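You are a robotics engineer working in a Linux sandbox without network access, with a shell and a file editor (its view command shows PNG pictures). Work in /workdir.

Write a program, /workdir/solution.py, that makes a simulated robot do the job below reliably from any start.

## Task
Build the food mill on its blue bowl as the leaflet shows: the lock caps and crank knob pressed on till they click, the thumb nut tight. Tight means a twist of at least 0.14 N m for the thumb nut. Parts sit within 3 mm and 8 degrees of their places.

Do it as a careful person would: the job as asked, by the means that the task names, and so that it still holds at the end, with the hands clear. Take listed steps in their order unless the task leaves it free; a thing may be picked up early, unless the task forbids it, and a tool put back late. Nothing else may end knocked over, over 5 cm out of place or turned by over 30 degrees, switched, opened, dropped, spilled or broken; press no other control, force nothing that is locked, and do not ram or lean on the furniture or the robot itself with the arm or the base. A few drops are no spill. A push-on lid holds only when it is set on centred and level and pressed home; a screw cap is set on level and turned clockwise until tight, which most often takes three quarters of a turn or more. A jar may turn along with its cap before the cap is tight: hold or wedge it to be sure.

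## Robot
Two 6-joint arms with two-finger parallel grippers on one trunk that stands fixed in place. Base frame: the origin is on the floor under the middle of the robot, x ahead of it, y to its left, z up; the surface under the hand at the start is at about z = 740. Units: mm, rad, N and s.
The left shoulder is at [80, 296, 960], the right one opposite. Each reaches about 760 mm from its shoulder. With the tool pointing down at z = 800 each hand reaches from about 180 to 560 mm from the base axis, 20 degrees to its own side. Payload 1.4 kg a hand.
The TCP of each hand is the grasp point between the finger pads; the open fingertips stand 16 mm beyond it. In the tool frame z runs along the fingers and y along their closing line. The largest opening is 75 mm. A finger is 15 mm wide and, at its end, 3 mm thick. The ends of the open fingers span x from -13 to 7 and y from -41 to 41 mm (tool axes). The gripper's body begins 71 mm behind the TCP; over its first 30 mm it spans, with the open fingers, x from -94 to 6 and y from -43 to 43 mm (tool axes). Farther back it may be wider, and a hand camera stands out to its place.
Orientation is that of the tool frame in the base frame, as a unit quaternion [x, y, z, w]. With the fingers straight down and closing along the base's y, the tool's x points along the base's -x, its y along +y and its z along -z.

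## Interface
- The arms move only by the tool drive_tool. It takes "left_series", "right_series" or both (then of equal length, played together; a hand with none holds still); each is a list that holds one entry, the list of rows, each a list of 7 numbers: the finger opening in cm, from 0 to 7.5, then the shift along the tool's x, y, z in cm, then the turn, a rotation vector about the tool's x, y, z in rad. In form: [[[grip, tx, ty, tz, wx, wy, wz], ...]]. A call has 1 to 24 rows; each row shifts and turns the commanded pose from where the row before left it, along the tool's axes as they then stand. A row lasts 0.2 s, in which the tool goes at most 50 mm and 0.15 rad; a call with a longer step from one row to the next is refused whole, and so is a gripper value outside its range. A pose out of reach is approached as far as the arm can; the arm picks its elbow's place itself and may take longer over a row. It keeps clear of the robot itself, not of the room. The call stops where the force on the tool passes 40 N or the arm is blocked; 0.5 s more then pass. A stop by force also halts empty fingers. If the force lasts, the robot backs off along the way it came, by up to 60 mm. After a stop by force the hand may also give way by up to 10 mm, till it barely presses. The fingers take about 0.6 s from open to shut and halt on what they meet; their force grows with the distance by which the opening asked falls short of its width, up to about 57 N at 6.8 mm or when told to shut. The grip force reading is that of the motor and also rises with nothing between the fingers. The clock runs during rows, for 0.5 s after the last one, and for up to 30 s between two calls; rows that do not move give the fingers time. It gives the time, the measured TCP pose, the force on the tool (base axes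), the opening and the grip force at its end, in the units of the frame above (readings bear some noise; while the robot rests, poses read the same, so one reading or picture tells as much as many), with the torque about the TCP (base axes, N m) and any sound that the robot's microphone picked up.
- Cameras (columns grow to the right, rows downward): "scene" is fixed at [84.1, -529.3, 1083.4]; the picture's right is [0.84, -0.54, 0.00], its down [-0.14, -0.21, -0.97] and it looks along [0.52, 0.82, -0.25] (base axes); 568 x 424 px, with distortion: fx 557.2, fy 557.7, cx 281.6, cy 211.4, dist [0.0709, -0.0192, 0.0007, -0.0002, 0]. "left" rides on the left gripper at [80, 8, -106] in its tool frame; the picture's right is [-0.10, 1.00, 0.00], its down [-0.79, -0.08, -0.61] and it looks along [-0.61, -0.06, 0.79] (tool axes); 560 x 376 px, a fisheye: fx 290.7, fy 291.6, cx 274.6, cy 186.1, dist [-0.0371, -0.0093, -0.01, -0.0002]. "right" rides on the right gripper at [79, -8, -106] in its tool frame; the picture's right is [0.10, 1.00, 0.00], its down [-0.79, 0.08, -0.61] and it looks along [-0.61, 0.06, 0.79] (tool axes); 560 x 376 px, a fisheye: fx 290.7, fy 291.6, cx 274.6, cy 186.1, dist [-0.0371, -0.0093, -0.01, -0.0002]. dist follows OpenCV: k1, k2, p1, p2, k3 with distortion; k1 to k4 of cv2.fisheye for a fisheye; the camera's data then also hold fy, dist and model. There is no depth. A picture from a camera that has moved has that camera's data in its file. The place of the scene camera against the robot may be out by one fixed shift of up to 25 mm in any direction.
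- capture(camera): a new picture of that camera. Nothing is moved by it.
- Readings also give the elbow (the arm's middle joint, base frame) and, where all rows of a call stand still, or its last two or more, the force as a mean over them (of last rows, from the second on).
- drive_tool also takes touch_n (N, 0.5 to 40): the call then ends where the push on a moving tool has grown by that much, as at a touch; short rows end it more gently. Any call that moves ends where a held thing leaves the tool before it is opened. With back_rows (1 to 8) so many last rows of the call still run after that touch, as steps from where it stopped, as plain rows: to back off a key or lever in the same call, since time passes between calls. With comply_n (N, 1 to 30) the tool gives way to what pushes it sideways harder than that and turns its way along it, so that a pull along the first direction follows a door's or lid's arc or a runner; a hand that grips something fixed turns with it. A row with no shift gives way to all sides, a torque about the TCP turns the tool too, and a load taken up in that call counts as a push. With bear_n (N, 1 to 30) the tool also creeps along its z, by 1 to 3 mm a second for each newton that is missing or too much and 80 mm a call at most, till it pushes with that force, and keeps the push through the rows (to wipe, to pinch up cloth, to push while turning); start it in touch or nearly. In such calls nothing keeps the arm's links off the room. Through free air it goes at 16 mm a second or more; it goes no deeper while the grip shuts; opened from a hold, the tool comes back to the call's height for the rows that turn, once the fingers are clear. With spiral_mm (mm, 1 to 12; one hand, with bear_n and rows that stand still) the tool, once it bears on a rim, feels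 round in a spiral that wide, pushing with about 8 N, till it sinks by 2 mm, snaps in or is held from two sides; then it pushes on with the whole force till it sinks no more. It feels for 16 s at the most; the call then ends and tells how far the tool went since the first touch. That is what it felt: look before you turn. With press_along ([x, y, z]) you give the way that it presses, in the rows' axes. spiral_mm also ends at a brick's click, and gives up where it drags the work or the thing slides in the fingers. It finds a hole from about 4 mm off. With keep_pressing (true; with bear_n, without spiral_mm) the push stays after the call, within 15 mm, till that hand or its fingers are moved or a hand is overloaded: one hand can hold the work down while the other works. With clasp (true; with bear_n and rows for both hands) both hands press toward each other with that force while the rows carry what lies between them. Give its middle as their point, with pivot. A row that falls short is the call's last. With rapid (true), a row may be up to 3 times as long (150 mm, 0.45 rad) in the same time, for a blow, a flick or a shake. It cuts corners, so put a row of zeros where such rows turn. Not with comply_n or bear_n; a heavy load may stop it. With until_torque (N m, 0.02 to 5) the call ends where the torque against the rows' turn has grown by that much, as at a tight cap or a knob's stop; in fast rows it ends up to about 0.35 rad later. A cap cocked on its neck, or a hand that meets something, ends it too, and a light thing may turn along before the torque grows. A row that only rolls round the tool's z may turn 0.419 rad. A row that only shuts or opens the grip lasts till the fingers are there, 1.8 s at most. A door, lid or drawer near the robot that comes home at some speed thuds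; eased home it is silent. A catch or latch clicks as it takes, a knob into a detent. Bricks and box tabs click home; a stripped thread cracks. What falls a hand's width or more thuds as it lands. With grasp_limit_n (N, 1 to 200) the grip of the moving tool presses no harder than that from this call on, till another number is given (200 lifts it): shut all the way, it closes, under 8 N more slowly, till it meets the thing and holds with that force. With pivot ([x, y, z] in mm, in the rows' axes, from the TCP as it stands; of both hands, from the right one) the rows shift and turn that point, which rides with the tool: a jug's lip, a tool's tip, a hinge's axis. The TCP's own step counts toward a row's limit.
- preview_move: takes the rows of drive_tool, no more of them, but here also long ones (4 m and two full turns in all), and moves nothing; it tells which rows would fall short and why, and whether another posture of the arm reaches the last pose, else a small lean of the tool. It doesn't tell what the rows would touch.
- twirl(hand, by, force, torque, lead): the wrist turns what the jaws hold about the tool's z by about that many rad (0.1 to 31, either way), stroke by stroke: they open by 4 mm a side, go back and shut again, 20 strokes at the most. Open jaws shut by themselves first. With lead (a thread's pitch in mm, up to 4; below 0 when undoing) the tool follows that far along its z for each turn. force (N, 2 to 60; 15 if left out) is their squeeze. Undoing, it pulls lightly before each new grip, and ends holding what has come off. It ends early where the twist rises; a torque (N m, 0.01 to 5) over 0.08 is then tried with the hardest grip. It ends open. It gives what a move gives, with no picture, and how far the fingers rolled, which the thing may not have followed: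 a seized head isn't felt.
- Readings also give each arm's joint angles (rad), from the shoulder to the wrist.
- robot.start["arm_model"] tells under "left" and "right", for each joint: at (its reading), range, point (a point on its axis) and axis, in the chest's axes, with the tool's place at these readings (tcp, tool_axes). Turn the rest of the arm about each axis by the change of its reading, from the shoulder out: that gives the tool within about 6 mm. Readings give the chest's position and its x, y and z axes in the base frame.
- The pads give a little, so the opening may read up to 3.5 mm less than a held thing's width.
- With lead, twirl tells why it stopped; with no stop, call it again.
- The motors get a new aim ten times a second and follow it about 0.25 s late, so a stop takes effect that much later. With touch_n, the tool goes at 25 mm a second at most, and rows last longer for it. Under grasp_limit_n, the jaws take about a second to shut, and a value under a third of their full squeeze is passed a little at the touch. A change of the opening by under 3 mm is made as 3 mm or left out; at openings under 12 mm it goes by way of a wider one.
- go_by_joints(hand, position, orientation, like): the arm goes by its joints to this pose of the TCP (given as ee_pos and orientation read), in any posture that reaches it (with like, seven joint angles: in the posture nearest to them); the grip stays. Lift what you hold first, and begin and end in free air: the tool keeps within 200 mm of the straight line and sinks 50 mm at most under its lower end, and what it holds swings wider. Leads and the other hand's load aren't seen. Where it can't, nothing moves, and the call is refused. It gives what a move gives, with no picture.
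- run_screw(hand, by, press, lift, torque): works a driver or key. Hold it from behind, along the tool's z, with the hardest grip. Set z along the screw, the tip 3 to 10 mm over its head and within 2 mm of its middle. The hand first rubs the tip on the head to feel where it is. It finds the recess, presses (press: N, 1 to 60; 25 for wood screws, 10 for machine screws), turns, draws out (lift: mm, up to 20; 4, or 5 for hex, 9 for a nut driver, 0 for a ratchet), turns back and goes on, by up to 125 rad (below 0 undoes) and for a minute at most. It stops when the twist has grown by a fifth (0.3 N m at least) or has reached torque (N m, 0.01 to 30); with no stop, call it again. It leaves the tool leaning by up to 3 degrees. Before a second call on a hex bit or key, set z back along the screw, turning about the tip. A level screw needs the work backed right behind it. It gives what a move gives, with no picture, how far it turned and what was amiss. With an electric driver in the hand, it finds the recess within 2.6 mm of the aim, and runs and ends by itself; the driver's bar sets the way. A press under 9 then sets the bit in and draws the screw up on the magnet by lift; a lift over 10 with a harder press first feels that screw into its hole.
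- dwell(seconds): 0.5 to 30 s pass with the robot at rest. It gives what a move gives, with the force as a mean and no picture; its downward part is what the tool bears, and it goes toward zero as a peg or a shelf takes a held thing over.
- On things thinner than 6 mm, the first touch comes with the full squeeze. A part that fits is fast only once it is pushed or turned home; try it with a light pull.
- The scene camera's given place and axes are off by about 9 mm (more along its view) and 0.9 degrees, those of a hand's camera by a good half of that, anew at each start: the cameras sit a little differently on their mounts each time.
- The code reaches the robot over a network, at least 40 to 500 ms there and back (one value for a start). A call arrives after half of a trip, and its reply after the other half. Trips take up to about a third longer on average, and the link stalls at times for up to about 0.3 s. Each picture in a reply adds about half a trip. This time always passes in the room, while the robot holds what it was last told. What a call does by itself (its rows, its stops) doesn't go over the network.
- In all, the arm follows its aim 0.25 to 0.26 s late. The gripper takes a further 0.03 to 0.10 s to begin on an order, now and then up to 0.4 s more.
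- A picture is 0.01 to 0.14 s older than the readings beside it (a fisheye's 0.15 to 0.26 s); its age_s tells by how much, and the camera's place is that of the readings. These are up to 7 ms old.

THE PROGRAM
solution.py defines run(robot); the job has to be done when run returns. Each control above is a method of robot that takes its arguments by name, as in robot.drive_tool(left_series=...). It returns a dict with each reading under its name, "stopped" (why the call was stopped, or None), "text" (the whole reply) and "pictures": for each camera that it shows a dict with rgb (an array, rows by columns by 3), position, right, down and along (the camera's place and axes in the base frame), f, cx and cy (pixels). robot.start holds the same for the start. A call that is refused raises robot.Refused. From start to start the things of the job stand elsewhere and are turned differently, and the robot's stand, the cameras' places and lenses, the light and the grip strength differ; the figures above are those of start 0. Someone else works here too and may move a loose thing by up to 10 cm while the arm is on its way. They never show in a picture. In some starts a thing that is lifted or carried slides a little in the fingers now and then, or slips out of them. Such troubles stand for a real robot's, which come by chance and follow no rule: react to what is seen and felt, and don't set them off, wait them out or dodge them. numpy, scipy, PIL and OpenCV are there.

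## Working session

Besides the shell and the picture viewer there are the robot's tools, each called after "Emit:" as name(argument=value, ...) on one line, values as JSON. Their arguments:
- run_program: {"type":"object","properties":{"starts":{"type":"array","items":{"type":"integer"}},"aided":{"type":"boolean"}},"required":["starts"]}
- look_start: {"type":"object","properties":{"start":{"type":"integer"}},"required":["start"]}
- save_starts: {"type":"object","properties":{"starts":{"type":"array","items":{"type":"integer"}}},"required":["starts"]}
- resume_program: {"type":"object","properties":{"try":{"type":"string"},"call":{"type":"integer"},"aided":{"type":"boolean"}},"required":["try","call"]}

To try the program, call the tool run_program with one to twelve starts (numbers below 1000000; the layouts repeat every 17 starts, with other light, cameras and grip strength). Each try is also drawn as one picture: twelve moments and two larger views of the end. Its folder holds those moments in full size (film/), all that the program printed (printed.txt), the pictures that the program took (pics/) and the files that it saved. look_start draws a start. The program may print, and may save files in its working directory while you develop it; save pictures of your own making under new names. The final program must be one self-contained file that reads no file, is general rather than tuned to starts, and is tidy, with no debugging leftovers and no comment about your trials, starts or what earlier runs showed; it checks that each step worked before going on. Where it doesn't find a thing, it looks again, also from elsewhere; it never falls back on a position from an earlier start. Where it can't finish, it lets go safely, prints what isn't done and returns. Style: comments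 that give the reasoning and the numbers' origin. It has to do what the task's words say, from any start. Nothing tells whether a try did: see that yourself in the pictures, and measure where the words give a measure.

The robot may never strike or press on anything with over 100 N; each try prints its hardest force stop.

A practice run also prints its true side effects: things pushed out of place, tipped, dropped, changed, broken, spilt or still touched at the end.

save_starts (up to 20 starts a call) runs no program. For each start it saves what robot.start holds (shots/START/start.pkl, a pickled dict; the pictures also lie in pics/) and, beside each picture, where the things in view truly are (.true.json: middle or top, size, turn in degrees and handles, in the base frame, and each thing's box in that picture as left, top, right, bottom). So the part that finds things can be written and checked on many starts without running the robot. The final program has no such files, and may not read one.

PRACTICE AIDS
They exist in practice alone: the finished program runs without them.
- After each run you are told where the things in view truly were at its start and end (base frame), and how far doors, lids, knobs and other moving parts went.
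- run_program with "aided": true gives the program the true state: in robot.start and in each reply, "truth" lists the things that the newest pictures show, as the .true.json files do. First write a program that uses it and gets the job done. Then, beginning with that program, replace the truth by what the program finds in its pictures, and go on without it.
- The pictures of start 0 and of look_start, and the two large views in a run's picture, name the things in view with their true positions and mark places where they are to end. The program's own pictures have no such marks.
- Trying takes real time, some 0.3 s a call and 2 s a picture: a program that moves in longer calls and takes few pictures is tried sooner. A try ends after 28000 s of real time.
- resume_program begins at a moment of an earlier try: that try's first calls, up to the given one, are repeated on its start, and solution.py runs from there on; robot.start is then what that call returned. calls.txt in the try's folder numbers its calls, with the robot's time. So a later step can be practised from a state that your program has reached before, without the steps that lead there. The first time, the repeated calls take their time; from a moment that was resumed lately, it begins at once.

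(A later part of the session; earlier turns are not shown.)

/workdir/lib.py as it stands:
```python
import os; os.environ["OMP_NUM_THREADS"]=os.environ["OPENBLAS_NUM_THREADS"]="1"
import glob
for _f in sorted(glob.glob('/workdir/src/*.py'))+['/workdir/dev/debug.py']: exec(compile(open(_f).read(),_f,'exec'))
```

```bash
cd /workdir && cat src/j_carry.py
```

```text
# ----------------------------------------------------------------------------------------------
# Taking a part up and putting it down.
# ----------------------------------------------------------------------------------------------

ROUND = [i * 15 * DEG for i in range(24)]
# The turns about its axis that leave a part the same for the fingers.
TURNS = {'hopper': [0, math.pi], 'bridge': [0, math.pi], 'crank': [0]}
# Width between the fingers, height of the fingertips over the foot, and top of the gripped wall.
PINCH = {'disc': (11, 11, 28), 'rotor': (11, 52, 77), 'spring': (15, 7, 20), 'collar': (22, 2, 10),
         'bridge': (22, 2, 10), 'cap': (16.5, 5, 16.5), 'crank': (22.5, 2, 10), 'nut': (26.5, 11, 21.5),
         'knob': (22, 14, 31.5)}
# Fallen over, a part is gripped across its axis at this height, or by its faces, so far apart.
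WAIST = {'rotor': 72, 'spring': 11, 'collar': 5.5, 'cap': 9.5, 'nut': 17.5, 'knob': 18.8}
FACES = {'collar': 10, 'bridge': 10, 'crank': 10, 'cap': 16.4, 'knob': 31.3}
PADS = shift(z=10)                  # the middle of a pinch, in the tool's frame
HARDEST = 200                       # as a limit of the grip's force, this lifts it
AWKWARD = 22                        # beyond this strain, a part is first moved to a better place


class Hold:
    """A way to hold a part: the tool's pose in the part's frame."""

    def __init__(self, tool, width, cost, slant=np.zeros(3)):
        self.tool, self.width, self.cost = tool, width, cost
        self.slant = slant          # sideways part of the way in, for each mm of its height

    def turned(self, turn):
        R = rot_z(turn)
        return Hold(frame(R) @ self.tool, self.width, self.cost, R @ self.slant)

    def at(self, pose, back=0.0):
        """The tool's pose for a part's pose, drawn back along the way in."""
        return raised(pose @ shift(*self.slant * back) @ self.tool, back)


def pinch(pitch, tips, top):
    """The tool's pose for gripping an upright wall on the z axis. The fingers' lowest corner is
    at the height 'tips', and the middle of the pads meets the middle of the wall they cover."""
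    R = aimed(0, pitch)
    z = tips - min((R @ (x, 0, 16))[2] for x in (FINGER_FRONT, FINGER_SECTIONS[0][1]))
    covered = min(top - tips, 24)
    pad = R @ (-0.15 * covered, 0, 16 - covered / 2)
    return frame(R, (-pad[0], 0, z))


def fallen_holds(name, pose):
    """Gripped across its axis with the tool leaned back, a part stands up as the tool leans forward."""
    rest, grips = resting(name, *attitude(pose)), []
    if name in WAIST:
        x, y, z = apply(rest, WAIST[name] * UP)
        tips = max(3, z - 8)
        grips += [(frame(rot_z(a), (x, y, 0)), tips, 2 * z - tips, PINCH[name][0], 0) for a in (0, math.pi)]
    if name in FACES and abs(pose[2, 2]) < 0.2:
        x, y, z = apply(rest, FACES[name] / 2 * UP)
        grips += [(frame(rot_z(a * DEG), (x, y, 0)), z - 2, 2 * z, FACES[name], 3) for a in (90, -90)]
    return [Hold(inv(rest) @ at @ pinch(pitch * DEG, tips, top), width, extra + cost)
            for at, tips, top, width, extra in grips
            for pitch, cost in ((-30, 0), (-22, 1), (-14, 2), (0, 3), (12, 2), (22, 1), (33, 2), (39, 2.5), (45, 3))]


def blade_holds(pose):
    """Where a fallen rotor's shaft is out of reach, it is first moved by the flat of its upper blade."""
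    vertical = pose[2, :3]
    up = unit(vertical * (1, 1, 0))
    point = np.array([25, 12, 0]) * np.sign(up @ (25, 12, 0)) + 0.5 * UP
    return [Hold(frame(np.column_stack([cross(across, up), across, up]), point) @ pinch(pitch * DEG, -6, 10), 2, AWKWARD,
                 up / (up @ vertical) - vertical)
            for across in (UP, -UP) for pitch in (22, 0, 35, 45)]


def ready(name, pose):
    """Whether a part can go to the mill from this pose. Only the knob has room there for a level hand."""
    return name == 'knob' or not fallen(pose)


def righted(name, pose):
    """The tilted pose at which a fallen part is let go, to drop onto its foot. At table height the tool
    leans through 75 degrees at most; the rotor tips back from up to 53, the flat parts from up to 63."""
    return landed(name, pose, (38 if name == 'rotor' else 15 if name in WAIST else 48) * DEG)


def holds_for(name, pose):
    if fallen(pose):
        return fallen_holds(name, pose) + (blade_holds(pose) if name == 'rotor' else [])
    # Leaned by 22 degrees, a finger is symmetric about the vertical and needs the least room.
    pitches = [(p * DEG, abs(p - 22) / 8) for p in (22, 28, 14, 34, 40, 45, 50, 0)]
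    if name == 'hopper':
        # By the wall, which leans out by 21 degrees and is 57 mm from the axis 14 mm under the rim.
        found = []
        for bearing, side, (pitch, cost) in itertools.product(range(45, 136, 15), (1, -1), pitches[:4]):
            wall = frame(rot_z((bearing - 90 * side) * DEG)) @ frame(rot_x(-side * 21 * DEG), (0, side * 55.7, 55))
            found.append(Hold(wall @ pinch(pitch, -12, 14), 3.5, cost + abs(bearing - 90) / 45,
                              wall[:3, 2] / wall[2, 2] - UP))
        return found
    width, tips, top = PINCH[name]
    bearings = (0, 20, -20, 180, 160, 200) if name == 'crank' else (0,)
    found = [Hold(frame(rot_z(b * DEG)) @ pinch(pitch, tips, top), width, cost + abs(wrap(b, 180)) / 20)
             for pitch, cost in pitches for b in bearings]
    if name == 'crank':
        # Where there is no room at its hub, it is first moved by its pin.
        found += [Hold(frame(rot_z(b), (PIN_X, 0, 0)) @ pinch(pitch, 11, 26), 8, AWKWARD + cost)
                  for pitch, cost in pitches[:5] for b in ROUND[::2]]
    return found


class Porter:
    """Plans holds and carries them out."""

    def __init__(self, cell, finder):
        self.cell, self.belief, self.finder = cell, cell.belief, finder
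        self.shunned = []           # tool poses that proved hard to get to or to grasp at

    # ---- planning

    def strain(self, hand, hold, pose, obstacles, spare, back):
        """How awkward it is to hold a part at that pose with the fingers 'spare' mm open, and to
        come or go by 'back' mm; endless if it can't be done."""
        T = hold.at(pose)
        q = hand.reach(T)
        if q is None:
            return FREE
        room = min(hand.chain.room(q), hand.chain.room(hand.reach(hold.at(pose, back), q)))
        if room < 0:
            return FREE
        wrist = hand.chain.wrist(q)
        gap = min(self.cell.clearance(hold.at(pose, b), wrist, hold.width + spare, obstacles, enough=12, passing=False)
                  for b in (0, 12, 30))
        sunk = max(0, TABLE - apply(T, gripper_cloud(hold.width))[:, 2].min())
        if gap < 1.5 or sunk > 4:
            return FREE
        failures = sum(norm(twist_of(inv(S) @ T) / spreads(12, 12)) < 1 for S in self.shunned)
        # Within 120 mm of each other, one wrist meets the other hand's camera.
        crowding = max(0, 250 - norm((T - self.cell.other(hand).pose)[:2, 3])) / 4
        return (0.5 * (12 - gap) + 0.4 * max(0, 12 - room / DEG) + 5 * max(0, 1 - q[2])
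                + abs(q[5]) + abs(q[4] - math.pi / 2) + 6 * failures + crowding + sunk)

    def options(self, hand, hold, name, poses, obstacles, spare, back):
        """Over the poses and the part's turns, easiest first: (strain, turned hold, pose)."""
        found = []
        for pose, turn in itertools.product(poses, [0] if slanted(poses[0]) else TURNS.get(name, ROUND)):
            option = hold.turned(turn)
            T = option.at(pose)
            aside = abs(wrap(yaw_of(T @ frame(rot_z(math.pi / 2))) - math.pi / 2 - hand.heading_to(T[:3, 3])))
            found.append((aside, option, pose))
        weighed = []
        for aside, option, pose in sorted(found, key=lambda f: f[0]):
            if aside < min([110 * DEG] + [w[0] + 0.5 for w in weighed]):
                # At the mill, a hand that comes from aside spoils the other camera's view.
                cost = max(0, aside / DEG - 40) / 2 * (pose[2, 3] > TABLE + 20)
                weighed.append((cost + self.strain(hand, option, pose, obstacles, spare, back), option, pose))
        return sorted((w for w in weighed if w[0] < FREE), key=lambda w: w[0])

    def plan(self, hand, part, goals, rise, start=None):
        """The easiest way from the part's pose, or from a supposed one, to one of the goals:
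        (cost, hold at the start, the part's pose at the goal for that same hold)."""
        pose = part.pose if start is None else start
        others = self.cell.obstacles(part, hand)
        best = FREE, None, None
        for hold in sorted(holds_for(part.name, pose), key=lambda h: h.cost):
            takings = hold.cost < best[0] and self.options(
                hand, hold, part.name, [pose], others + [(part.shape, inv(pose))], 20, 45)
            givings = takings and self.options(hand, hold, part.name, goals, others, 8, rise)
            if givings and hold.cost + takings[0][0] + givings[0][0] < best[0]:
                ends = [self.first_allowed(hand, options) if start is None else options[0] for options in (takings, givings)]
                (there, taken, _), (here, given, goal) = ends
                if hold.cost + there + here < best[0]:
                    best = hold.cost + there + here, taken, given.at(goal) @ inv(taken.tool)
        return best

    def first_allowed(self, hand, options):
        """Only the robot knows exactly where its own body and other arm are in the way. Corrections
        need about 8 mm more."""
        allowed = (option for option in options if hand.clear_of_robot([option[1].at(option[2], b) for b in (45, 0)], 8))
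        return next(allowed, (FREE, None, None))

    def free_poses(self, part, rest):
        """For each place that both arms reach, the best first: the poses in which the part can
        rest there with room for the fingers."""
        others = self.cell.obstacles(part)

        def room(X):
            return min(shape.clearance(apply(into, X), 90) for shape, into in others)

        spots = []
        for x, y in itertools.product(range(300, 601, 20), range(-140, 241, 20)):
            gap = room(np.array([(x, y, TABLE + z) for z in (3, 15, 30, 60)], float))
            if gap > 20 and x > self.cell.front + 25:
                spots.append((math.hypot(x - 390, y - 70) / 30 + max(0, 45 + min(part.shape.spread, 45) - gap) / 4, x, y))
        for _, x, y in sorted(spots):
            poses = [frame(rot_z(a), (x, y, TABLE)) @ rest for a in (ROUND[::2] if part.name in TURNS or slanted(rest) else [0])]
            clouds = [apply(pose, part.shape.cloud) for pose in poses]
            poses = [pose for pose, X in zip(poses, clouds) if self.cell.on_table(X, 15).all() and room(X) > 12]
            if poses:
                yield poses

    # ---- holding

    def close_on(self, hand, part, hold, force):
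        cell = self.cell
        self.shunned.append(hold.at(part.pose))
        span = min(hold.width + 24, 75)
        cell.travel(hand, hold.at(part.pose, 45), max(span, 45))
        for back in (14, 1):
            if not surely_there(part, cell.look(hand, [part]).fits[part]):
                raise Setback(f'the {part.name} is not where it was seen')
            hand.grip = span
            hand.line(hold.at(part.pose, back), step=6 + back)
        hand.settle(hold.at(part.pose), (0, 0, 12), within=1.0)
        hand.set_grip(0, grasp_limit_n=force)
        # The pads give, so the opening reads up to 3.5 mm short of the width.
        if not max(hold.width - 4.5, 0.3 * hold.width) < hand.state.opening < hold.width + 2.5:
            raise Setback(f'the fingers closed to {hand.state.opening} mm on the {part.name}')
        self.shunned.pop()

    def grasp(self, hand, part, hold):
        self.close_on(hand, part, hold, HARDEST)
        part.last_rest = part.pose if part.parent is None else None
        self.belief.attach(part, hand)
        hand.load, hand.hold, hand.held_width = part, hold, hand.state.opening
        # The pads centre the part and square it up; along them it stays where it was.
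        self.belief.loosen(part, spreads((0.4, 2, 0.4), (3, 1, 3)), hand.pose @ PADS)
        self.belief.assume(hand, part, inv(hold.tool), spreads((FREE, 0.3, FREE), (1, FREE, 1)), hold.tool @ PADS)
        self.admit_swivel(hand, 6)

    def admit_swivel(self, hand, degrees):
        """Gripped by its round hub or pin, the crank may turn about it."""
        if hand.load.name == 'crank':
            self.belief.loosen(hand.load, spreads(0, (0, 0, degrees)), frame(hand.load.pose[:3, :3], (hand.pose @ PADS)[:3, 3]))

    def pick(self, hand, part, hold, lift=35):
        self.grasp(hand, part, hold)
        hand.line(raised(hand.pose, lift))
        self.check_load(hand)

    def check_load(self, hand, things=()):
        """Measures how the part lies in the fingers by now, and the things too."""
        part = hand.load
        if hand.emptied():
            raise Setback(f'the {part.name} has slipped out of the fingers')
        self.belief.loosen(part, spreads((0.7, 0.05, 0.7), (0.2, 2, 0.2)), hand.pose @ PADS)
        before = self.belief.snapshot()
        view = self.cell.look(hand, [*things, part])
        # A part that is mostly hidden, deep in the hopper, tells nothing either way.
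        if view.fits[part].match < 0.6 and view.fits[part].seen > 0.25:
            first = self.belief.snapshot()
            self.belief.restore(before)
            self.belief.loosen(part, spreads((4, 0.2, 4), (0.5, 10, 0.5)), hand.pose @ PADS)
            self.admit_swivel(hand, 8)
            wider = self.cell.measure(view, [*things, part])[part]
            if not wider.good or wider.match < view.fits[part].match + 0.05:
                self.belief.restore(first)
                if not view.fits[part].good:
                    raise Setback(f'the {part.name} can\'t be made out in the fingers')
        return view

    def tool_for(self, hand, pose):
        """The tool's pose that gives the held part this pose."""
        return pose @ inv(hand.load.local)

    def hover(self, hand, pose, within):
        """Brings the held part's foot there. From below it rises first: it may hang beside a post."""
        miss = (pose - hand.load.pose)[:3, 3]
        if miss[2] > 2 and norm(miss[:2]) > 3:
            hand.line(raised(hand.pose, miss[2] + 3), 4)
        T = self.tool_for(hand, pose)
        hand.line(T, 4)
        hand.settle(T, hand.load.local[:3, 3], within)

    def lower(self, hand, pose):
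        """Lowers the held part toward the pose until it bears on something, and gives how high
        over the pose that is. In free air friction changes the force read by up to 3 N."""
        def height():
            return hand.load.pose[2, 3] - pose[2, 3]

        free, planned, level = hand.force[2], hand.straight(self.tool_for(hand, raised(pose, height())))[-1], height()
        while level > -9 and hand.force[2] < free + 4:
            level -= 3
            q = hand.straight(self.tool_for(hand, raised(pose, level)))[-1]
            hand.drive([hand.aim + q - planned + 0.6 * (planned - hand.state.q)], 2)
            planned = q
            if hand.halted or hand.emptied():
                raise Setback(f'lowering the {hand.load.name} was stopped: {hand.halted}')
        return height() + hand.SAG * (hand.force[2] - free)

    def feel(self, hand, pose):
        """Feels for the hole in a spiral, and gives the height over the pose afterwards. The
        spiral is wide, because the loose shaft leans along by up to 3 mm before anything slides."""
        hand.drive([], 2, bear_n=5, spiral_mm=6, press_along=(-hand.pose[2, :3]).tolist())
        hand.aim = hand.state.q
        return hand.load.pose[2, 3] - pose[2, 3] + 5 * hand.SAG

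    def let_go(self, hand, parent, spare, away):
        part = hand.load
        hand.aim = hand.state.q
        self.belief.attach(part, parent)
        hand.load = None
        hand.set_grip(hand.state.opening + spare)
        hand.line(shift(*away) @ hand.pose)

    def set_down(self, hand, pose, blind=False):
        """Blind, it allows for a part that has slid down as far as it can: 30 mm, for the rotor."""
        part = hand.load
        self.shunned.append(self.tool_for(hand, pose))
        self.cell.travel(hand, self.tool_for(hand, raised(pose, 60 if blind else 30)))
        self.shunned.pop()
        if not blind:
            self.check_load(hand)
        self.hover(hand, raised(pose, 36 if blind else 6), 1.5)
        self.lower(hand, pose)
        # A part that is let go tilted may lean on a finger, which is then drawn out lengthwise.
        rest = landed(part.name, pose)
        part.astray = tilt_of(pose) > tilt_of(rest) + 5 * DEG
        out = -hand.pose[:3, 2] if part.astray else UP + pose[:3, :3] @ hand.hold.slant
        self.let_go(hand, None, 10 if part.astray else 14, 40 * out)
        self.finder.lay(part, rest, 3, 5)

    def put_back(self, hand, blind):
        """Puts the held part where it was taken from, or, if that was the mill, on a free place.
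        Blind, the part is taken to lie in the fingers as it was grasped."""
        part, hold = hand.load, hand.hold
        self.cell.park(self.cell.other(hand))
        if blind:
            self.belief.put(part, hand, hand.pose @ inv(hold.tool), spreads(3, 5))
        else:
            self.check_load(hand)
        if part.last_rest is not None:
            return self.set_down(hand, part.last_rest, blind)
        for poses in self.free_poses(part, resting(part.name)):
            for _, given, pose in self.options(hand, hold, part.name, poses, self.cell.obstacles(part), 14, 45):
                return self.set_down(hand, given.at(pose) @ inv(hold.tool), blind)
        raise Setback(f'there is no place to put the {part.name} down')

    # ---- fetching

    def locate(self, part):
        """Makes sure where a part is just now, and which way up."""
        there = part.known and not part.astray and self.finder.confirm(self.cell.hand_for(part.middle), part)
        if not there:
            self.finder.search(part)
        if part.name in ('cap', 'knob') and (fallen(part.pose) or not there):
            self.finder.orient(part)

    def approach(self, part, goals, rise):
        """Gets the part to where the left hand can take it to one of the goals; gives the hold
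        and that goal. One that has landed upside down needs three moves at most."""
        cell = self.cell
        for moves in range(4):
            self.locate(part)
            cell.park(cell.right)
            cost, hold, goal = self.plan(cell.left, part, goals, rise) if ready(part.name, part.pose) else (FREE, None, None)
            if cost < AWKWARD or part.parent is not None or moves == 3 or not self.bring_near(part, goals, rise):
                break
        if hold is None:
            raise Setback(f'there is no way to hold the {part.name}')
        return hold, goal

    def onward(self, part, pose, goals, rise):
        """How awkward the next move would be with the part at that pose: to the goals, or onto its foot."""
        if ready(part.name, pose):
            return self.plan(self.cell.left, part, goals, rise, pose)[0]
        goals = [turning(apply(pose, part.shape.middle), a) @ righted(part.name, pose) for a in ROUND[::2]]
        return min(self.plan(hand, part, goals, 35, pose)[0] for hand in self.cell.hands)

    def bring_near(self, part, goals, rise):
        """Moves the part to where the left hand can go on with it; gives whether there was a way.
        If it can, it stands a fallen part up on the way, or lays one that is upside down on its side."""
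        cell = self.cell
        cell.park(cell.left)
        tilt, roll = attitude(part.pose)
        if tilt > 120 * DEG:
            tilts = [105 * DEG]
        else:
            tilts = [tilt] if ready(part.name, part.pose) else [tilt_of(righted(part.name, part.pose)), tilt]
        for tilt in tilts:
            plans = [(FREE, None, None, None)]
            for poses in itertools.islice(self.free_poses(part, resting(part.name, tilt, roll)), 12):
                poses = [p for p in poses if self.onward(part, landed(part.name, p), goals, rise) < AWKWARD - 3]
                plans += [(*self.plan(hand, part, poses, 35), hand) for hand in cell.hands if poses]
                if min(plan[0] for plan in plans) < AWKWARD / 2:
                    break
            _, hold, pose, hand = min(plans, key=lambda plan: plan[0])
            if hold is not None:
                self.pick(hand, part, hold)
                self.set_down(hand, pose)
                return True
        return False
```

```bash
cd /workdir && cat src/h_cell.py
```

```text
# ----------------------------------------------------------------------------------------------
# The work cell: both hands, the parts, and what must be kept clear of.
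# ----------------------------------------------------------------------------------------------

PARTS = ['bowl', 'hopper', 'disc', 'rotor', 'spring', 'collar', 'bridge', 'cap', 'cap', 'crank', 'nut', 'knob']
NEAREST_WALL = 365.0                # until it is seen: the left shoulder itself needs this much room
STAND = (160.0, 850.0)              # the front and top of the robot's own stand, by preview_move
BERTH = 32.0                        # room wanted under way: at full speed the soft arm strays by 25 mm


class Cell:
    def __init__(self, robot):
        self.robot, self.belief = robot, Belief()
        self.left, self.right = self.hands = Hand(self, 'left'), Hand(self, 'right')
        self.parts = [Thing(self.belief, name, SHAPES[name]) for name in PARTS]
        self.clutter = []           # (shape, pose) of other things on the table
        self.front, self.wall = 200.0, NEAREST_WALL       # the table's near and left edges
        self.clicked = False        # whether the part being put on has been heard to click
        self.dropped = False        # or to land after a fall

    def call(self, control, **arguments):
        try:
            reply = getattr(self.robot, control)(**arguments)
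        except self.robot.Refused as refusal:
            raise Setback(f'the robot refused a call: {refusal}') from refusal
        for hand in self.hands:
            hand.take_in(reply)
        for sound in re.findall('snap|click|pop|thud', str(reply.get('heard'))):
            if sound == 'thud':
                self.dropped = True
            else:
                self.clicked = sound != 'pop'       # that is the catch letting go again
        return reply

    def other(self, hand):
        return self.right if hand is self.left else self.left

    def part(self, name):
        return next(p for p in self.parts if p.name == name)

    def on_table(self, X, margin):
        wall = self.wall if self.wall > NEAREST_WALL else FREE
        return (X[..., 0] > self.front + margin) & (X[..., 1] < wall - margin)

    # ---- measuring

    def screens(self, view, but=()):
        """All shapes that may hide something, in the camera's frame."""
        into = inv(view.hand.camera.pose_at(view.states))
        found = [(p.shape, into @ p.pose_at(view.states)) for p in self.parts if p.known and p not in but]
        for hand, state in view.states.items():
            T = into @ hand.pose_at(view.states)
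            found += gripper_shapes(T, state.opening) + [(BODY, T)] * (hand is not view.hand)
        return found

    def take_fit(self, view, node, fit):
        self.belief.update(view.hand.camera, node, *fit.evidence(), view.states)

    def overlay(self, view, part):
        """The part's edges where the view should show them."""
        pose = inv(view.hand.camera.pose_at(view.states)) @ part.pose_at(view.states)
        return Fit(view, part.shape, pose, self.screens(view, [part]))

    def fit(self, view, node, shape, screens, doubt=0.0):
        pose, G = self.belief.between(view.hand.camera, node, view.states)
        fit = Fit(view, shape, pose, screens)
        return fit.refine(G @ self.belief.P @ G.T + fit.floor() + doubt ** 2 * np.diag([1, 1, 1, 0, 0, 0]))

    def measure_fingers(self, view):
        fit = self.fit(view, view.hand, FingerOutline(view.states[view.hand].opening), [])
        if fit.match > 0.6:
            self.take_fit(view, view.hand, fit)
        return fit

    def measure(self, view, things, least=0.45, doubt=0.0):
        """Fits the things in turn and takes in the good fits; gives all the fits. With 'doubt',
        one that fits badly is sought that many mm farther off."""
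        for hand, state in view.states.items():
            hand.carry_slack(state.q)
        fits = {}
        for thing in things:
            screens = self.screens(view, [thing])
            fit = self.fit(view, thing, thing.shape, screens)
            if doubt and fit.match < 0.6 and fit.seen > 0.3 and thing is not view.hand.load:
                wider = self.fit(view, thing, thing.shape, screens, doubt)
                if wider.match > max(0.6, fit.match + 0.12):
                    fit = wider
                    self.admit_surprise(view.hand, thing, doubt)
            fit.good = fit.match > least and fit.seen > 0.12 and len(fit.X) > 15
            if fit.good:
                self.take_fit(view, thing, fit)
            fits[thing] = fit
        return fits

    def admit_surprise(self, hand, thing, mm):
        """The thing is farther off than the estimate allows: it has moved, or the arm is misjudged."""
        self.belief.P[hand.slots[18:21], hand.slots[18:21]] += (mm / 2) ** 2
        while isinstance(thing.parent, Thing):
            thing = thing.parent
        if thing.parent is None:
            self.belief.loosen(thing, spreads((mm, mm, 0), 0), shift(*thing.middle))

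    def calibrate(self, views):
        """Fits the parts on the table in all the views once more, and starts the estimate over."""
        def prior():
            deviation, P = np.zeros(len(self.belief.P)), np.zeros_like(self.belief.P)
            for hand in self.hands:
                slots = np.concatenate([hand.slots, hand.camera.slots])
                deviation[slots] = np.concatenate([hand.errors, twist_of(inv(hand.given_mount) @ hand.camera.local)])
                P[np.ix_(slots, slots)] = block_diag(hand.prior, np.diag(hand.MOUNT ** 2))
            for part in self.parts:
                A = adjoint(inv(part.pose) @ shift(*part.middle)) * spreads((30, 30, 0.15), (0.1, 0.1, 8))
                P[np.ix_(part.slots, part.slots)] = A @ A.T
            return deviation, P

        pictures = []
        for view in views:
            fits = {p: self.fit(view, p, p.shape, self.screens(view, [p]), 2.0) for p in self.parts if p.known}
            fits = {p: fit for p, fit in fits.items() if fit.match > 0.65 and fit.seen > 0.5 and fit.scale < 1.8}
            fingers = self.fit(view, view.hand, FingerOutline(view.states[view.hand].opening), [])
            if fingers.match > 0.6:
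                fits[view.hand] = fingers
            pictures.append((view.hand, view.states, [(node, *fit.evidence()) for node, fit in fits.items()]))
        for hand in self.hands:
            hand.nudge(-hand.errors * (np.arange(26) >= 18))
        self.belief.start_over(prior, pictures)

    def look(self, hand, things=()):
        """Takes a picture and measures the things. The large parts nearby that stand still go
        first: they tell where the camera is."""
        view = hand.photograph()
        eye = hand.camera.pose
        marks = [p for p in self.parts if p.known and p not in things and p.shape.radius > 30
                 and (p.parent is None or isinstance(p.parent, Thing) and p.name in ('hopper', 'bridge'))
                 and norm(p.middle - eye[:3, 3]) < 400 and angle_between(p.middle - eye[:3, 3], eye[:3, 2]) < 55 * DEG]
        view.fits = self.measure(view, marks, 0.55, 4.0)
        view.fits.update(self.measure(view, things, 0.45, 4.0))
        return view

    # ---- keeping clear

    def obstacles(self, but, hand=None):
        """Shapes in the way, with the inverse of their poses; for a hand, the other one too,
        where it is and where it is bound for."""
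        found = [(p.shape, p.pose) for p in self.parts if p.known and p is not but]
        return [(shape, inv(pose)) for shape, pose in found + self.clutter] + (self.other_hand(hand) if hand else [])

    def other_hand(self, hand):
        other = self.other(hand)
        return [(shape, inv(pose)) for T in [other.pose] + other.bound_for
                for shape, pose in gripper_shapes(T, other.state.opening) + [(BODY, T)]]

    def clearance(self, T, wrist, opening, obstacles, load=None, enough=25.0, passing=True):
        """Least distance from the room of a gripper at T, with its wrist's balls and the points
        'load' in its frame. Unless it is only passing, it may come close to the table and the stand."""
        cloud = gripper_cloud(opening) if load is None else np.vstack([gripper_cloud(opening), load])
        least = enough
        for points, radius in [(cloud, 0.0)] + HAND_BALLS + wrist:
            X = apply(T, points)
            least = min(least, self.wall - X[:, 1].max() - radius)
            if passing or radius:
                least = min(least, X[:, 2].min() - TABLE - radius)
            if passing:
                least = min(least, norm(np.maximum(X[:, ::2] - STAND, 0)).min() - radius)
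            centre = X.mean(0)
            size = norm(X - centre).max() + radius
            for shape, into in obstacles:
                if norm(apply(into, centre) - shape.middle) < size + shape.radius + least:
                    least = min(least, shape.clearance(apply(into, X), least + radius) - radius)
        return least

    def load_points(self, hand):
        return None if hand.load is None else apply(hand.load.local, hand.load.shape.cloud)

    def way(self, hand, T, grip=None):
        """Rows to T: directly by the joints if that is clear, else over the lowest clear height.
        They are shorter, so slower, where there is little room. Gives the least share of the
        wanted room that they leave, and the rows."""
        goal = hand.reach(T, margin=0.5)
        if goal is None:
            raise Setback(f'a pose is out of the {hand.side} arm\'s reach')
        obstacles, load = self.obstacles(hand.load, hand), self.load_points(hand)
        opening = max(hand.state.opening, grip or 0)

        def room(q):
            P = hand.pose_for(q)
            return P[:3, 3], self.clearance(P, hand.chain.wrist(q), opening, obstacles, load, 60.0)

        ends, best = [room(hand.state.q), room(goal)], (-FREE, None)
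        for height in (0, *range(790, 1001, 30)):
            stations = self.stations(hand, hand.state.q, goal, height)
            share, gap, path = 1.0, ends[0][1], []
            for a, b in zip(stations, stations[1:]):
                rows, t = len(hand.divide(a, b)), 0.0
                while t < 1 and share > best[0]:
                    t = min(1.0, t + max(gap / 60, 0.3) / rows)
                    path.append(a + (b - a) * t)
                    at, gap = room(path[-1])
                    # Near the ends, the ends' own room must do.
                    wanted = min([BERTH] + [end - 2 + 0.2 * norm(at - place) for place, end in ends])
                    share = min(share, 1 + (gap - wanted) / (max(wanted, 0) + 6))
            if share > best[0] and hand.allowed(path):
                best = share, path
                if share >= 1:
                    break
        return best

    def travel(self, hand, T, grip=None, wait=2):
        self.take(hand, *self.way(hand, T, grip), grip, wait)

    def take(self, hand, share, path, grip, wait=2):
        if share < 0.3:
            raise Setback(f'no clear way for the {hand.side} arm')
        if grip is not None and hand.load is None:
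            hand.grip = grip
        hand.follow(path, wait)

    def stations(self, hand, q0, q1, height):
        """Postures for a way that keeps over that height: up, across and down. A long move by
        the joints sags in between, so it is propped up on the way."""
        ends = [self.above(hand, q, height) for q in (q0, q1)]
        n = 1 + int(norm(ends[1] - ends[0]) / 0.6)
        between = [self.above(hand, ends[0] + (ends[1] - ends[0]) * i / n, height) for i in range(1, n)]
        found = [q0]
        for q in [ends[0], *between, ends[1], q1]:
            found += [q] * (q is not found[-1])
        return found

    def above(self, hand, q, height):
        """The posture lifted to that height and off the wall; drawn in and leaned forward as far
        as reach asks."""
        T = hand.pose_for(q)
        if T[2, 3] < height - 5:
            T = raised(T, height - T[2, 3])
            T[1, 3] -= BERTH - self.clearance(T, hand.chain.wrist(q), 75, [], self.load_points(hand), BERTH, False)
            inward = unit((hand.chain.foot - T[:3, 3]) * (1, 1, 0))
            for back, lean in ((0, 0), (25, 0), (0, 10), (50, 10), (0, 25), (80, 25), (120, 40)):
                lifted = hand.reach(frame(rot(cross(UP, inward) * lean * DEG) @ T[:3, :3], T[:3, 3] + inward * back), q)
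                if lifted is not None:
                    return lifted
        return q

    def park(self, hand):
        """High up and out of the other arm's way; the left one is kept from the wall."""
        point = (330, 290, 930) if hand is self.left else (310, -410, 930)
        T = frame(aimed(hand.heading_to(point), 10 * DEG), point)
        if norm(hand.miss(T)) > 30:
            self.travel(hand, T, wait=0)

    def hand_for(self, point, divide=-20):
        """The hand on the point's side of a y, with the other one out of its way."""
        hand = self.left if point[1] > divide else self.right
        self.park(self.other(hand))
        return hand

    def viewpoints(self, hand, point, distance, pitch, heading, grip):
        """Poses that bring the point into the free part of the picture, 22 degrees off the
        tool's z; first those with the tool nearest to the pitch and heading, and nothing tall in the way."""
        obstacles, load = self.obstacles(hand.load, hand), self.load_points(hand)
        poses, costs = [], []
        for lean, aside, farther in itertools.product((0, 8, -8, 16, 24, 32, 40, 50), range(90, -91, -15), (0, 40, 80, 130)):
            R = aimed(heading + aside * DEG, pitch + lean * DEG)
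            poses.append(frame(R, point - (distance + farther) * R @ rot_y(-22 * DEG) @ UP - R @ hand.camera.local[:3, 3]))
            costs.append(abs(lean) + 0.8 * abs(aside) + 0.4 * farther + 100 * (abs(aside) > 45 or farther > 80))
        eyes = np.array([apply(T, hand.camera.local[:3, 3]) for T in poses])
        for part in self.parts:
            if part.known and part.shape.height > 35 and TABLE < point[2] < TABLE + 20:
                costs = costs + 60 * part.shape.hides(apply(inv(part.pose), eyes), apply(inv(part.pose), point))
        for T in (poses[i] for i in np.argsort(costs, kind='stable')):
            q = hand.reach(T)
            if q is not None and self.clearance(T, hand.chain.wrist(q), grip, obstacles, load) > 24:
                # The arm overshoots, so it must be clear of itself a little farther in too.
                if hand.clear_of_robot([T], 20):
                    yield T

    def go_see(self, hand, point, distance, pitch, aside=0.0, grip=75):
        best = -FREE, None
        for T in itertools.islice(self.viewpoints(hand, point, distance, pitch, hand.heading_to(point) + aside, grip), 6):
            best = max(best, self.way(hand, T, grip), key=lambda way: way[0])
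            if best[0] > 0.6:
                break
        self.take(hand, *best, grip)
```

```bash
cd /workdir && cat ck.py && cat mk.sh && cat dev/debug.py | head -150 && ls runs/060_start163/ | head -40 && tail -40 runs/060_start163/printed.txt | cut -c1-260
```

```text
from lib import *
exec(compile(open('/workdir/dev/debug2.py').read(),'debug2','exec'),globals())
class Dummy:
    class Refused(Exception): pass
    def __init__(s,start): s.start=start
    def preview_move(s,**k): return dict(text='every row')
def load(run,name):
    f=sorted(glob.glob(f'/workdir/runs/{run}/ck_{name}*pkl'))[-1]; d=pickle.load(open(f,'rb')); b=Builder(Dummy(d['start'])); restore(b,d); return b
def goals(b,part): c=b.cell.part(SEATS[part.name][0]); return [c.pose@s for s in b.seats(part)]
_logs={}
def views_of(b,run,a,z):
    """the last picture of each stand between two log entries"""
    if run not in _logs: _logs.clear(); _logs[run]=pickle.load(open(f'/workdir/runs/{run}/log.pkl','rb'))['log']
    L=_logs[run]; c=b.cell; V=[]; keep=b.belief.snapshot()
    for i in range(max(0,a-30),z):
        n,k,r=L[i]
        if n!='capture':
            for h in c.hands: h.take_in(r)
        elif i>=a and (i+1==z or L[i+1][0]!='capture'):
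            c.robot.capture=lambda **kw:r; v=getattr(c,k['camera']).photograph(); v.truth=r.get('truth'); V.append(v)
    b.belief.restore(keep)
    return V
def crop(v,point,mm=25,size=140,fit=None,gamma=.6):
    x=apply(inv(v.hand.camera.pose_at(v.states)),point); u,w=v.pixel(x); s=int(mm/norm(x)*v.focal[0])
    im=cv2.getRectSubPix(v.rgb[:,:,::-1].copy(),(2*s,2*s),(float(u),float(w)))
    im=cv2.resize(np.uint8(255*(im/255)**gamma),(size,size),interpolation=cv2.INTER_CUBIC)
    if fit is not None and len(fit.X):
        for p in v.pixel(apply(fit.pose,fit.X)): cv2.circle(im,tuple(np.int32((((p-(u,w))+s)*size/2/s-.5)*8)),5,(0,255,0),-1,cv2.LINE_AA,3)
    return im
#!/bin/bash
# development build: library + debug helpers + an experiment
cat /workdir/src/*.py /workdir/dev/debug.py /workdir/dev/debug2.py /workdir/dev/$1.py > /workdir/solution.py && python -c "import ast;ast.parse(open('/workdir/solution.py').read())"
import pickle, time
np.set_printoptions(precision=2, suppress=True, linewidth=200)
TRUE={'mill bowl':'bowl','mill hopper':'hopper','sieve disc':'disc','mill rotor':'rotor','rotor spring':'spring','spring collar':'collar','mill bridge':'bridge','lock cap':'cap','mill crank':'crank','thumb nut':'nut','crank knob':'knob'}
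def true_pose(t):
    T=frame(rot_z(t['yaw']*DEG),[t['centre'][0],t['centre'][1],TABLE]); n=TRUE[t['name']]
    if n=='crank': T=T@shift(-22)
    if n=='knob': T=T@frame(rot_z(math.pi))@frame(rot_y(math.pi/2),[-15.75,0,11])
    return T
class Recorder:
    def __init__(s,robot): s.robot=robot; s.start=robot.start; s.log=[]; s.previews=[]; s.Refused=robot.Refused; s.truth={}; s.count=0; s.note(robot.start)
    def note(s,r):
        s.newest=r.get('truth',getattr(s,'newest',[]))
        for t in r.get('truth',[]): s.truth[(t['name'],tuple(t['centre']))]=t
    def __getattr__(s,name):
        def f(**kw):
            r=getattr(s.robot,name)(**kw); s.count+=1
            if name=='preview_move':
                s.previews.append(r['text'])
                return r
            slim={k:v for k,v in r.items() if k!='pictures'}
            if name=='capture':
                with open('pictures.tmp','ab') as h: pickle.dump(r['pictures'],h)
            s.log.append((name,kw,slim)); s.note(r); return r
        return f
    def save(s): pickle.dump(dict(start=s.start,log=s.log,previews=s.previews),open('log.pkl','wb'))
def overlay(view,fits,k=2):
    im=cv2.resize(np.uint8(255*(view.rgb[:,:,::-1]/255)**0.75),None,fx=k,fy=k,interpolation=cv2.INTER_CUBIC)
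    for th,f in fits.items():
        if len(f.X)==0: continue
        uv=view.pixel(apply(f.pose,f.X)); col=(0,255,0) if getattr(f,'good',True) else (0,0,255)
        for p in uv: cv2.circle(im,tuple(np.int32(((p+.5)*k-.5)*8)),6,col,-1,cv2.LINE_AA,3)
        cv2.putText(im,'%.2f'%f.match,tuple(np.int32(uv.min(0)*k)),0,.4,(255,0,0))
    return im
def sheet(ims,n,fn='v/a.png'):
    ims=list(ims)
    while len(ims)%n: ims.append(ims[0]*0)
    cv2.imwrite(fn,np.vstack([np.hstack(ims[i:i+n]) for i in range(0,len(ims),n)]))
def init_truth(cell,truths,noise=0):
    free=list(cell.parts)
    for t in truths:
        if t['name'] not in TRUE: continue
        p=next((p for p in free if p.name==TRUE[t['name']]),None)
        if p is None: continue
        free.remove(p); T=true_pose(t)
        cell.belief.put(p,None,T,np.full(6,1e-3)); cell.belief.loosen(p,spreads((2,2,.15),(.1,.1,2)),shift(*T[:3,3]))
def replay(run):
    """cell with a fake robot, and the run's views"""
    L=pickle.load(open(f'/workdir/runs/{run}/log.pkl','rb'))
    class R: start=L['start']
    cell=Cell(R); V=[]; T={}
    for t in L['start'].get('truth',[]): T[(t['name'],tuple(t['centre']))]=t
    for i,(n,k,r) in enumerate(L['log']):
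        for t in r.get('truth',[]): T[(t['name'],tuple(t['centre']))]=t
        if n=='capture':
            R.capture=lambda **kw:r; v=getattr(cell,k['camera']).photograph(); v.truth=r.get('truth'); v.index=i; V.append(v)
        else:
            for h in cell.hands: h.take_in(r)
    return cell,V,list(T.values())
import os,sys,types
def film(cell):
    """keeps an overlay of every look"""
    if hasattr(Cell,'_m'): return
    Cell._m=Cell.measure; os.makedirs('ov',exist_ok=True)
    def measure(self,view,things):
        fits=Cell._m(self,view,things); n=len(self.robot.log)
        cv2.imwrite('ov/%04d_%s.jpg'%(n,view.hand.side),overlay(view,fits),[1,92]); return fits
    Cell.measure=measure
def tell(cell,*names):
    for p in cell.parts:
        if p.name in names:
            c=apply(p.pose,p.shape.middle); ts=[t for t in cell.robot.newest if TRUE.get(t['name'])==p.name]
            t=min(ts,key=lambda t:norm(t['centre']-c)) if ts else None
            print('   [%d]'%len(cell.robot.log),p.name,'est',c,'yaw %.1f tilt %.1f foot %.1f'%(yaw_of(p.pose)/DEG,tilt_of(p.pose)/DEG,p.pose[2,3]),'| true',t and (t['centre'],t['yaw'],t['tilt'],t['foot_top_z']))
def dump_cell(cell):
    ix=lambda n: None if n is None else cell.belief.nodes.index(n)
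    d=dict(P=cell.belief.P,start=cell.robot.start0,n=cell.robot.base+cell.robot.count,nodes=[],clutter=[(c.spread,c.height,T) for c,T in cell.clutter],wall=cell.wall)
    for n in cell.belief.nodes:
        if isinstance(n,Hand): d['nodes'].append(dict(errors=n.errors,slack_at=n.slack_at,aim=n.aim,grip=n.grip,load=ix(n.load),state=(n.state.read,n.state.q,n.state.opening)))
        else: d['nodes'].append(dict(local=n.local,parent=ix(n.parent),known=n.known))
    return d
def checkpoint(cell,name):
    d=dump_cell(cell); pickle.dump(d,open('ck_%s.pkl'%name,'wb')); print('CHECKPOINT',name,'call',d['n'])
def begin(robot,ck=None):
    rec=Recorder(robot); rec.start0=robot.start; rec.base=0
    if ck:
        d=pickle.load(open(ck,'rb')); rec.start=rec.start0=d['start']; rec.base=d['n']
    cell=Cell(rec); film(cell)
    if ck:
        cell.belief.P=d['P']; N=cell.belief.nodes; cell.wall=d['wall']; cell.clutter=[(Shape(rod(r,0,h)),T) for r,h,T in d['clutter']]
        for n,e in zip(N,d['nodes']):
            for k,v in e.items():
                if k in('load','parent'): v=None if v is None else N[v]
                if k=='state': v=Reading(*v)
                setattr(n,k,v)
    return cell
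def aided_survey(cell):
    Porter(cell).park(cell.right)
    for hand,sg in zip(cell.hands,(1,-1)):
        for x,y,g in ((380,330,75),(560,330,35),(520,100,75),(360,100,35)) if sg>0 else ((380,-150,75),(580,-120,35),(520,60,75),(380,60,35)):
            cell.go_see(hand,np.array([x,y,TABLE]),300,(12 if x>450 else -5)*DEG,g)
            cell.views=getattr(cell,'views',[])+[hand.photograph()]
        Porter(cell).park(hand)
    init_truth(cell,list(cell.robot.truth.values()))
    for v in cell.views:
        cell.measure_fingers(v); eye=v.hand.camera.pose_at(v.states)
        th=[p for p in cell.parts if p.known and angle_between(p.pose[:3,3]-eye[:3,3],eye[:3,2])<50*DEG and norm(p.pose[:3,3]-eye[:3,3])<420]
        th.sort(key=lambda p:-p.shape.radius/norm(p.pose[:3,3]-eye[:3,3])); cell.measure(v,th)
    for t in cell.robot.truth.values():
        if t['name'] not in TRUE and 'leaflet' not in t['name']: cell.clutter.append((Shape(rod(max(t['size'][:2])/2,0,t['size'][2])),shift(*t['centre'][:2],TABLE)))
    cell.wall=max(p.pose[1,3]+p.shape.spread for p in cell.parts)+45

def extra(r):
    import re
    return [l for l in r['text'].split('\n') if not re.match(r'(left_|right_|chest|clock|left joints|right joints|stops so far)',l)] or ''
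def lower(P,hand,goal,heights,wait=2,**kw):
    part=hand.load
    for h in heights:
        T=P.tool_for(hand,raised(goal(),h))
        r=hand.drive(hand.keeping_lag(hand.straight(T,4)),wait,**kw)
        print('  lower',h,'at',apply(inv(goal()),part.pose[:3,3]),'F',hand.force,'lag',hand.chain.pose(hand.aim)[:3,3]-hand.state.read[:3,3],extra(r))
    return apply(inv(goal()),part.pose[:3,3])[2]
def spiral(hand,goal,force=8,mm=4):
    r=hand.drive([],2,bear_n=force,spiral_mm=mm,press_along=(hand.pose[:3,:3].T@-UP).tolist())
    print('  spiral at',apply(inv(goal()),hand.load.pose[:3,3]),'F',hand.force,r['clock'],extra(r))
    return apply(inv(goal()),hand.load.pose[:3,3])[2]
def watch(cell,point,things,dist=200,pitch=62):
    cell.go_see(cell.right,point,dist,pitch*DEG,75); cell.look(cell.right,things)
calls.txt
ck_10_672.pkl
ck_11_1051.pkl
ck_11_1153.pkl
ck_11_1194.pkl
ck_11_1234.pkl
ck_1_23.pkl
ck_2_77.pkl
ck_3_160.pkl
ck_4_231.pkl
ck_5_311.pkl
ck_6_388.pkl
ck_7_452.pkl
ck_8_526.pkl
ck_9_576.pkl
ck_9_595.pkl
ck_end.pkl
ck_screw.pkl
ck_tighten.pkl
film
film.png
log.pkl
ov
pics
printed.txt
solution.py
trace.txt
Setback: the left arm was stopped: stopped in row 4 (left hand): the held thing left the tool; the commanded pose is now the measured one.
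Setback: no clear way for the left arm.
Setback: no clear way for the left arm.
Setback: no clear way for the left arm.
Setback: no clear way for the left arm.
Not put on: knob.
```

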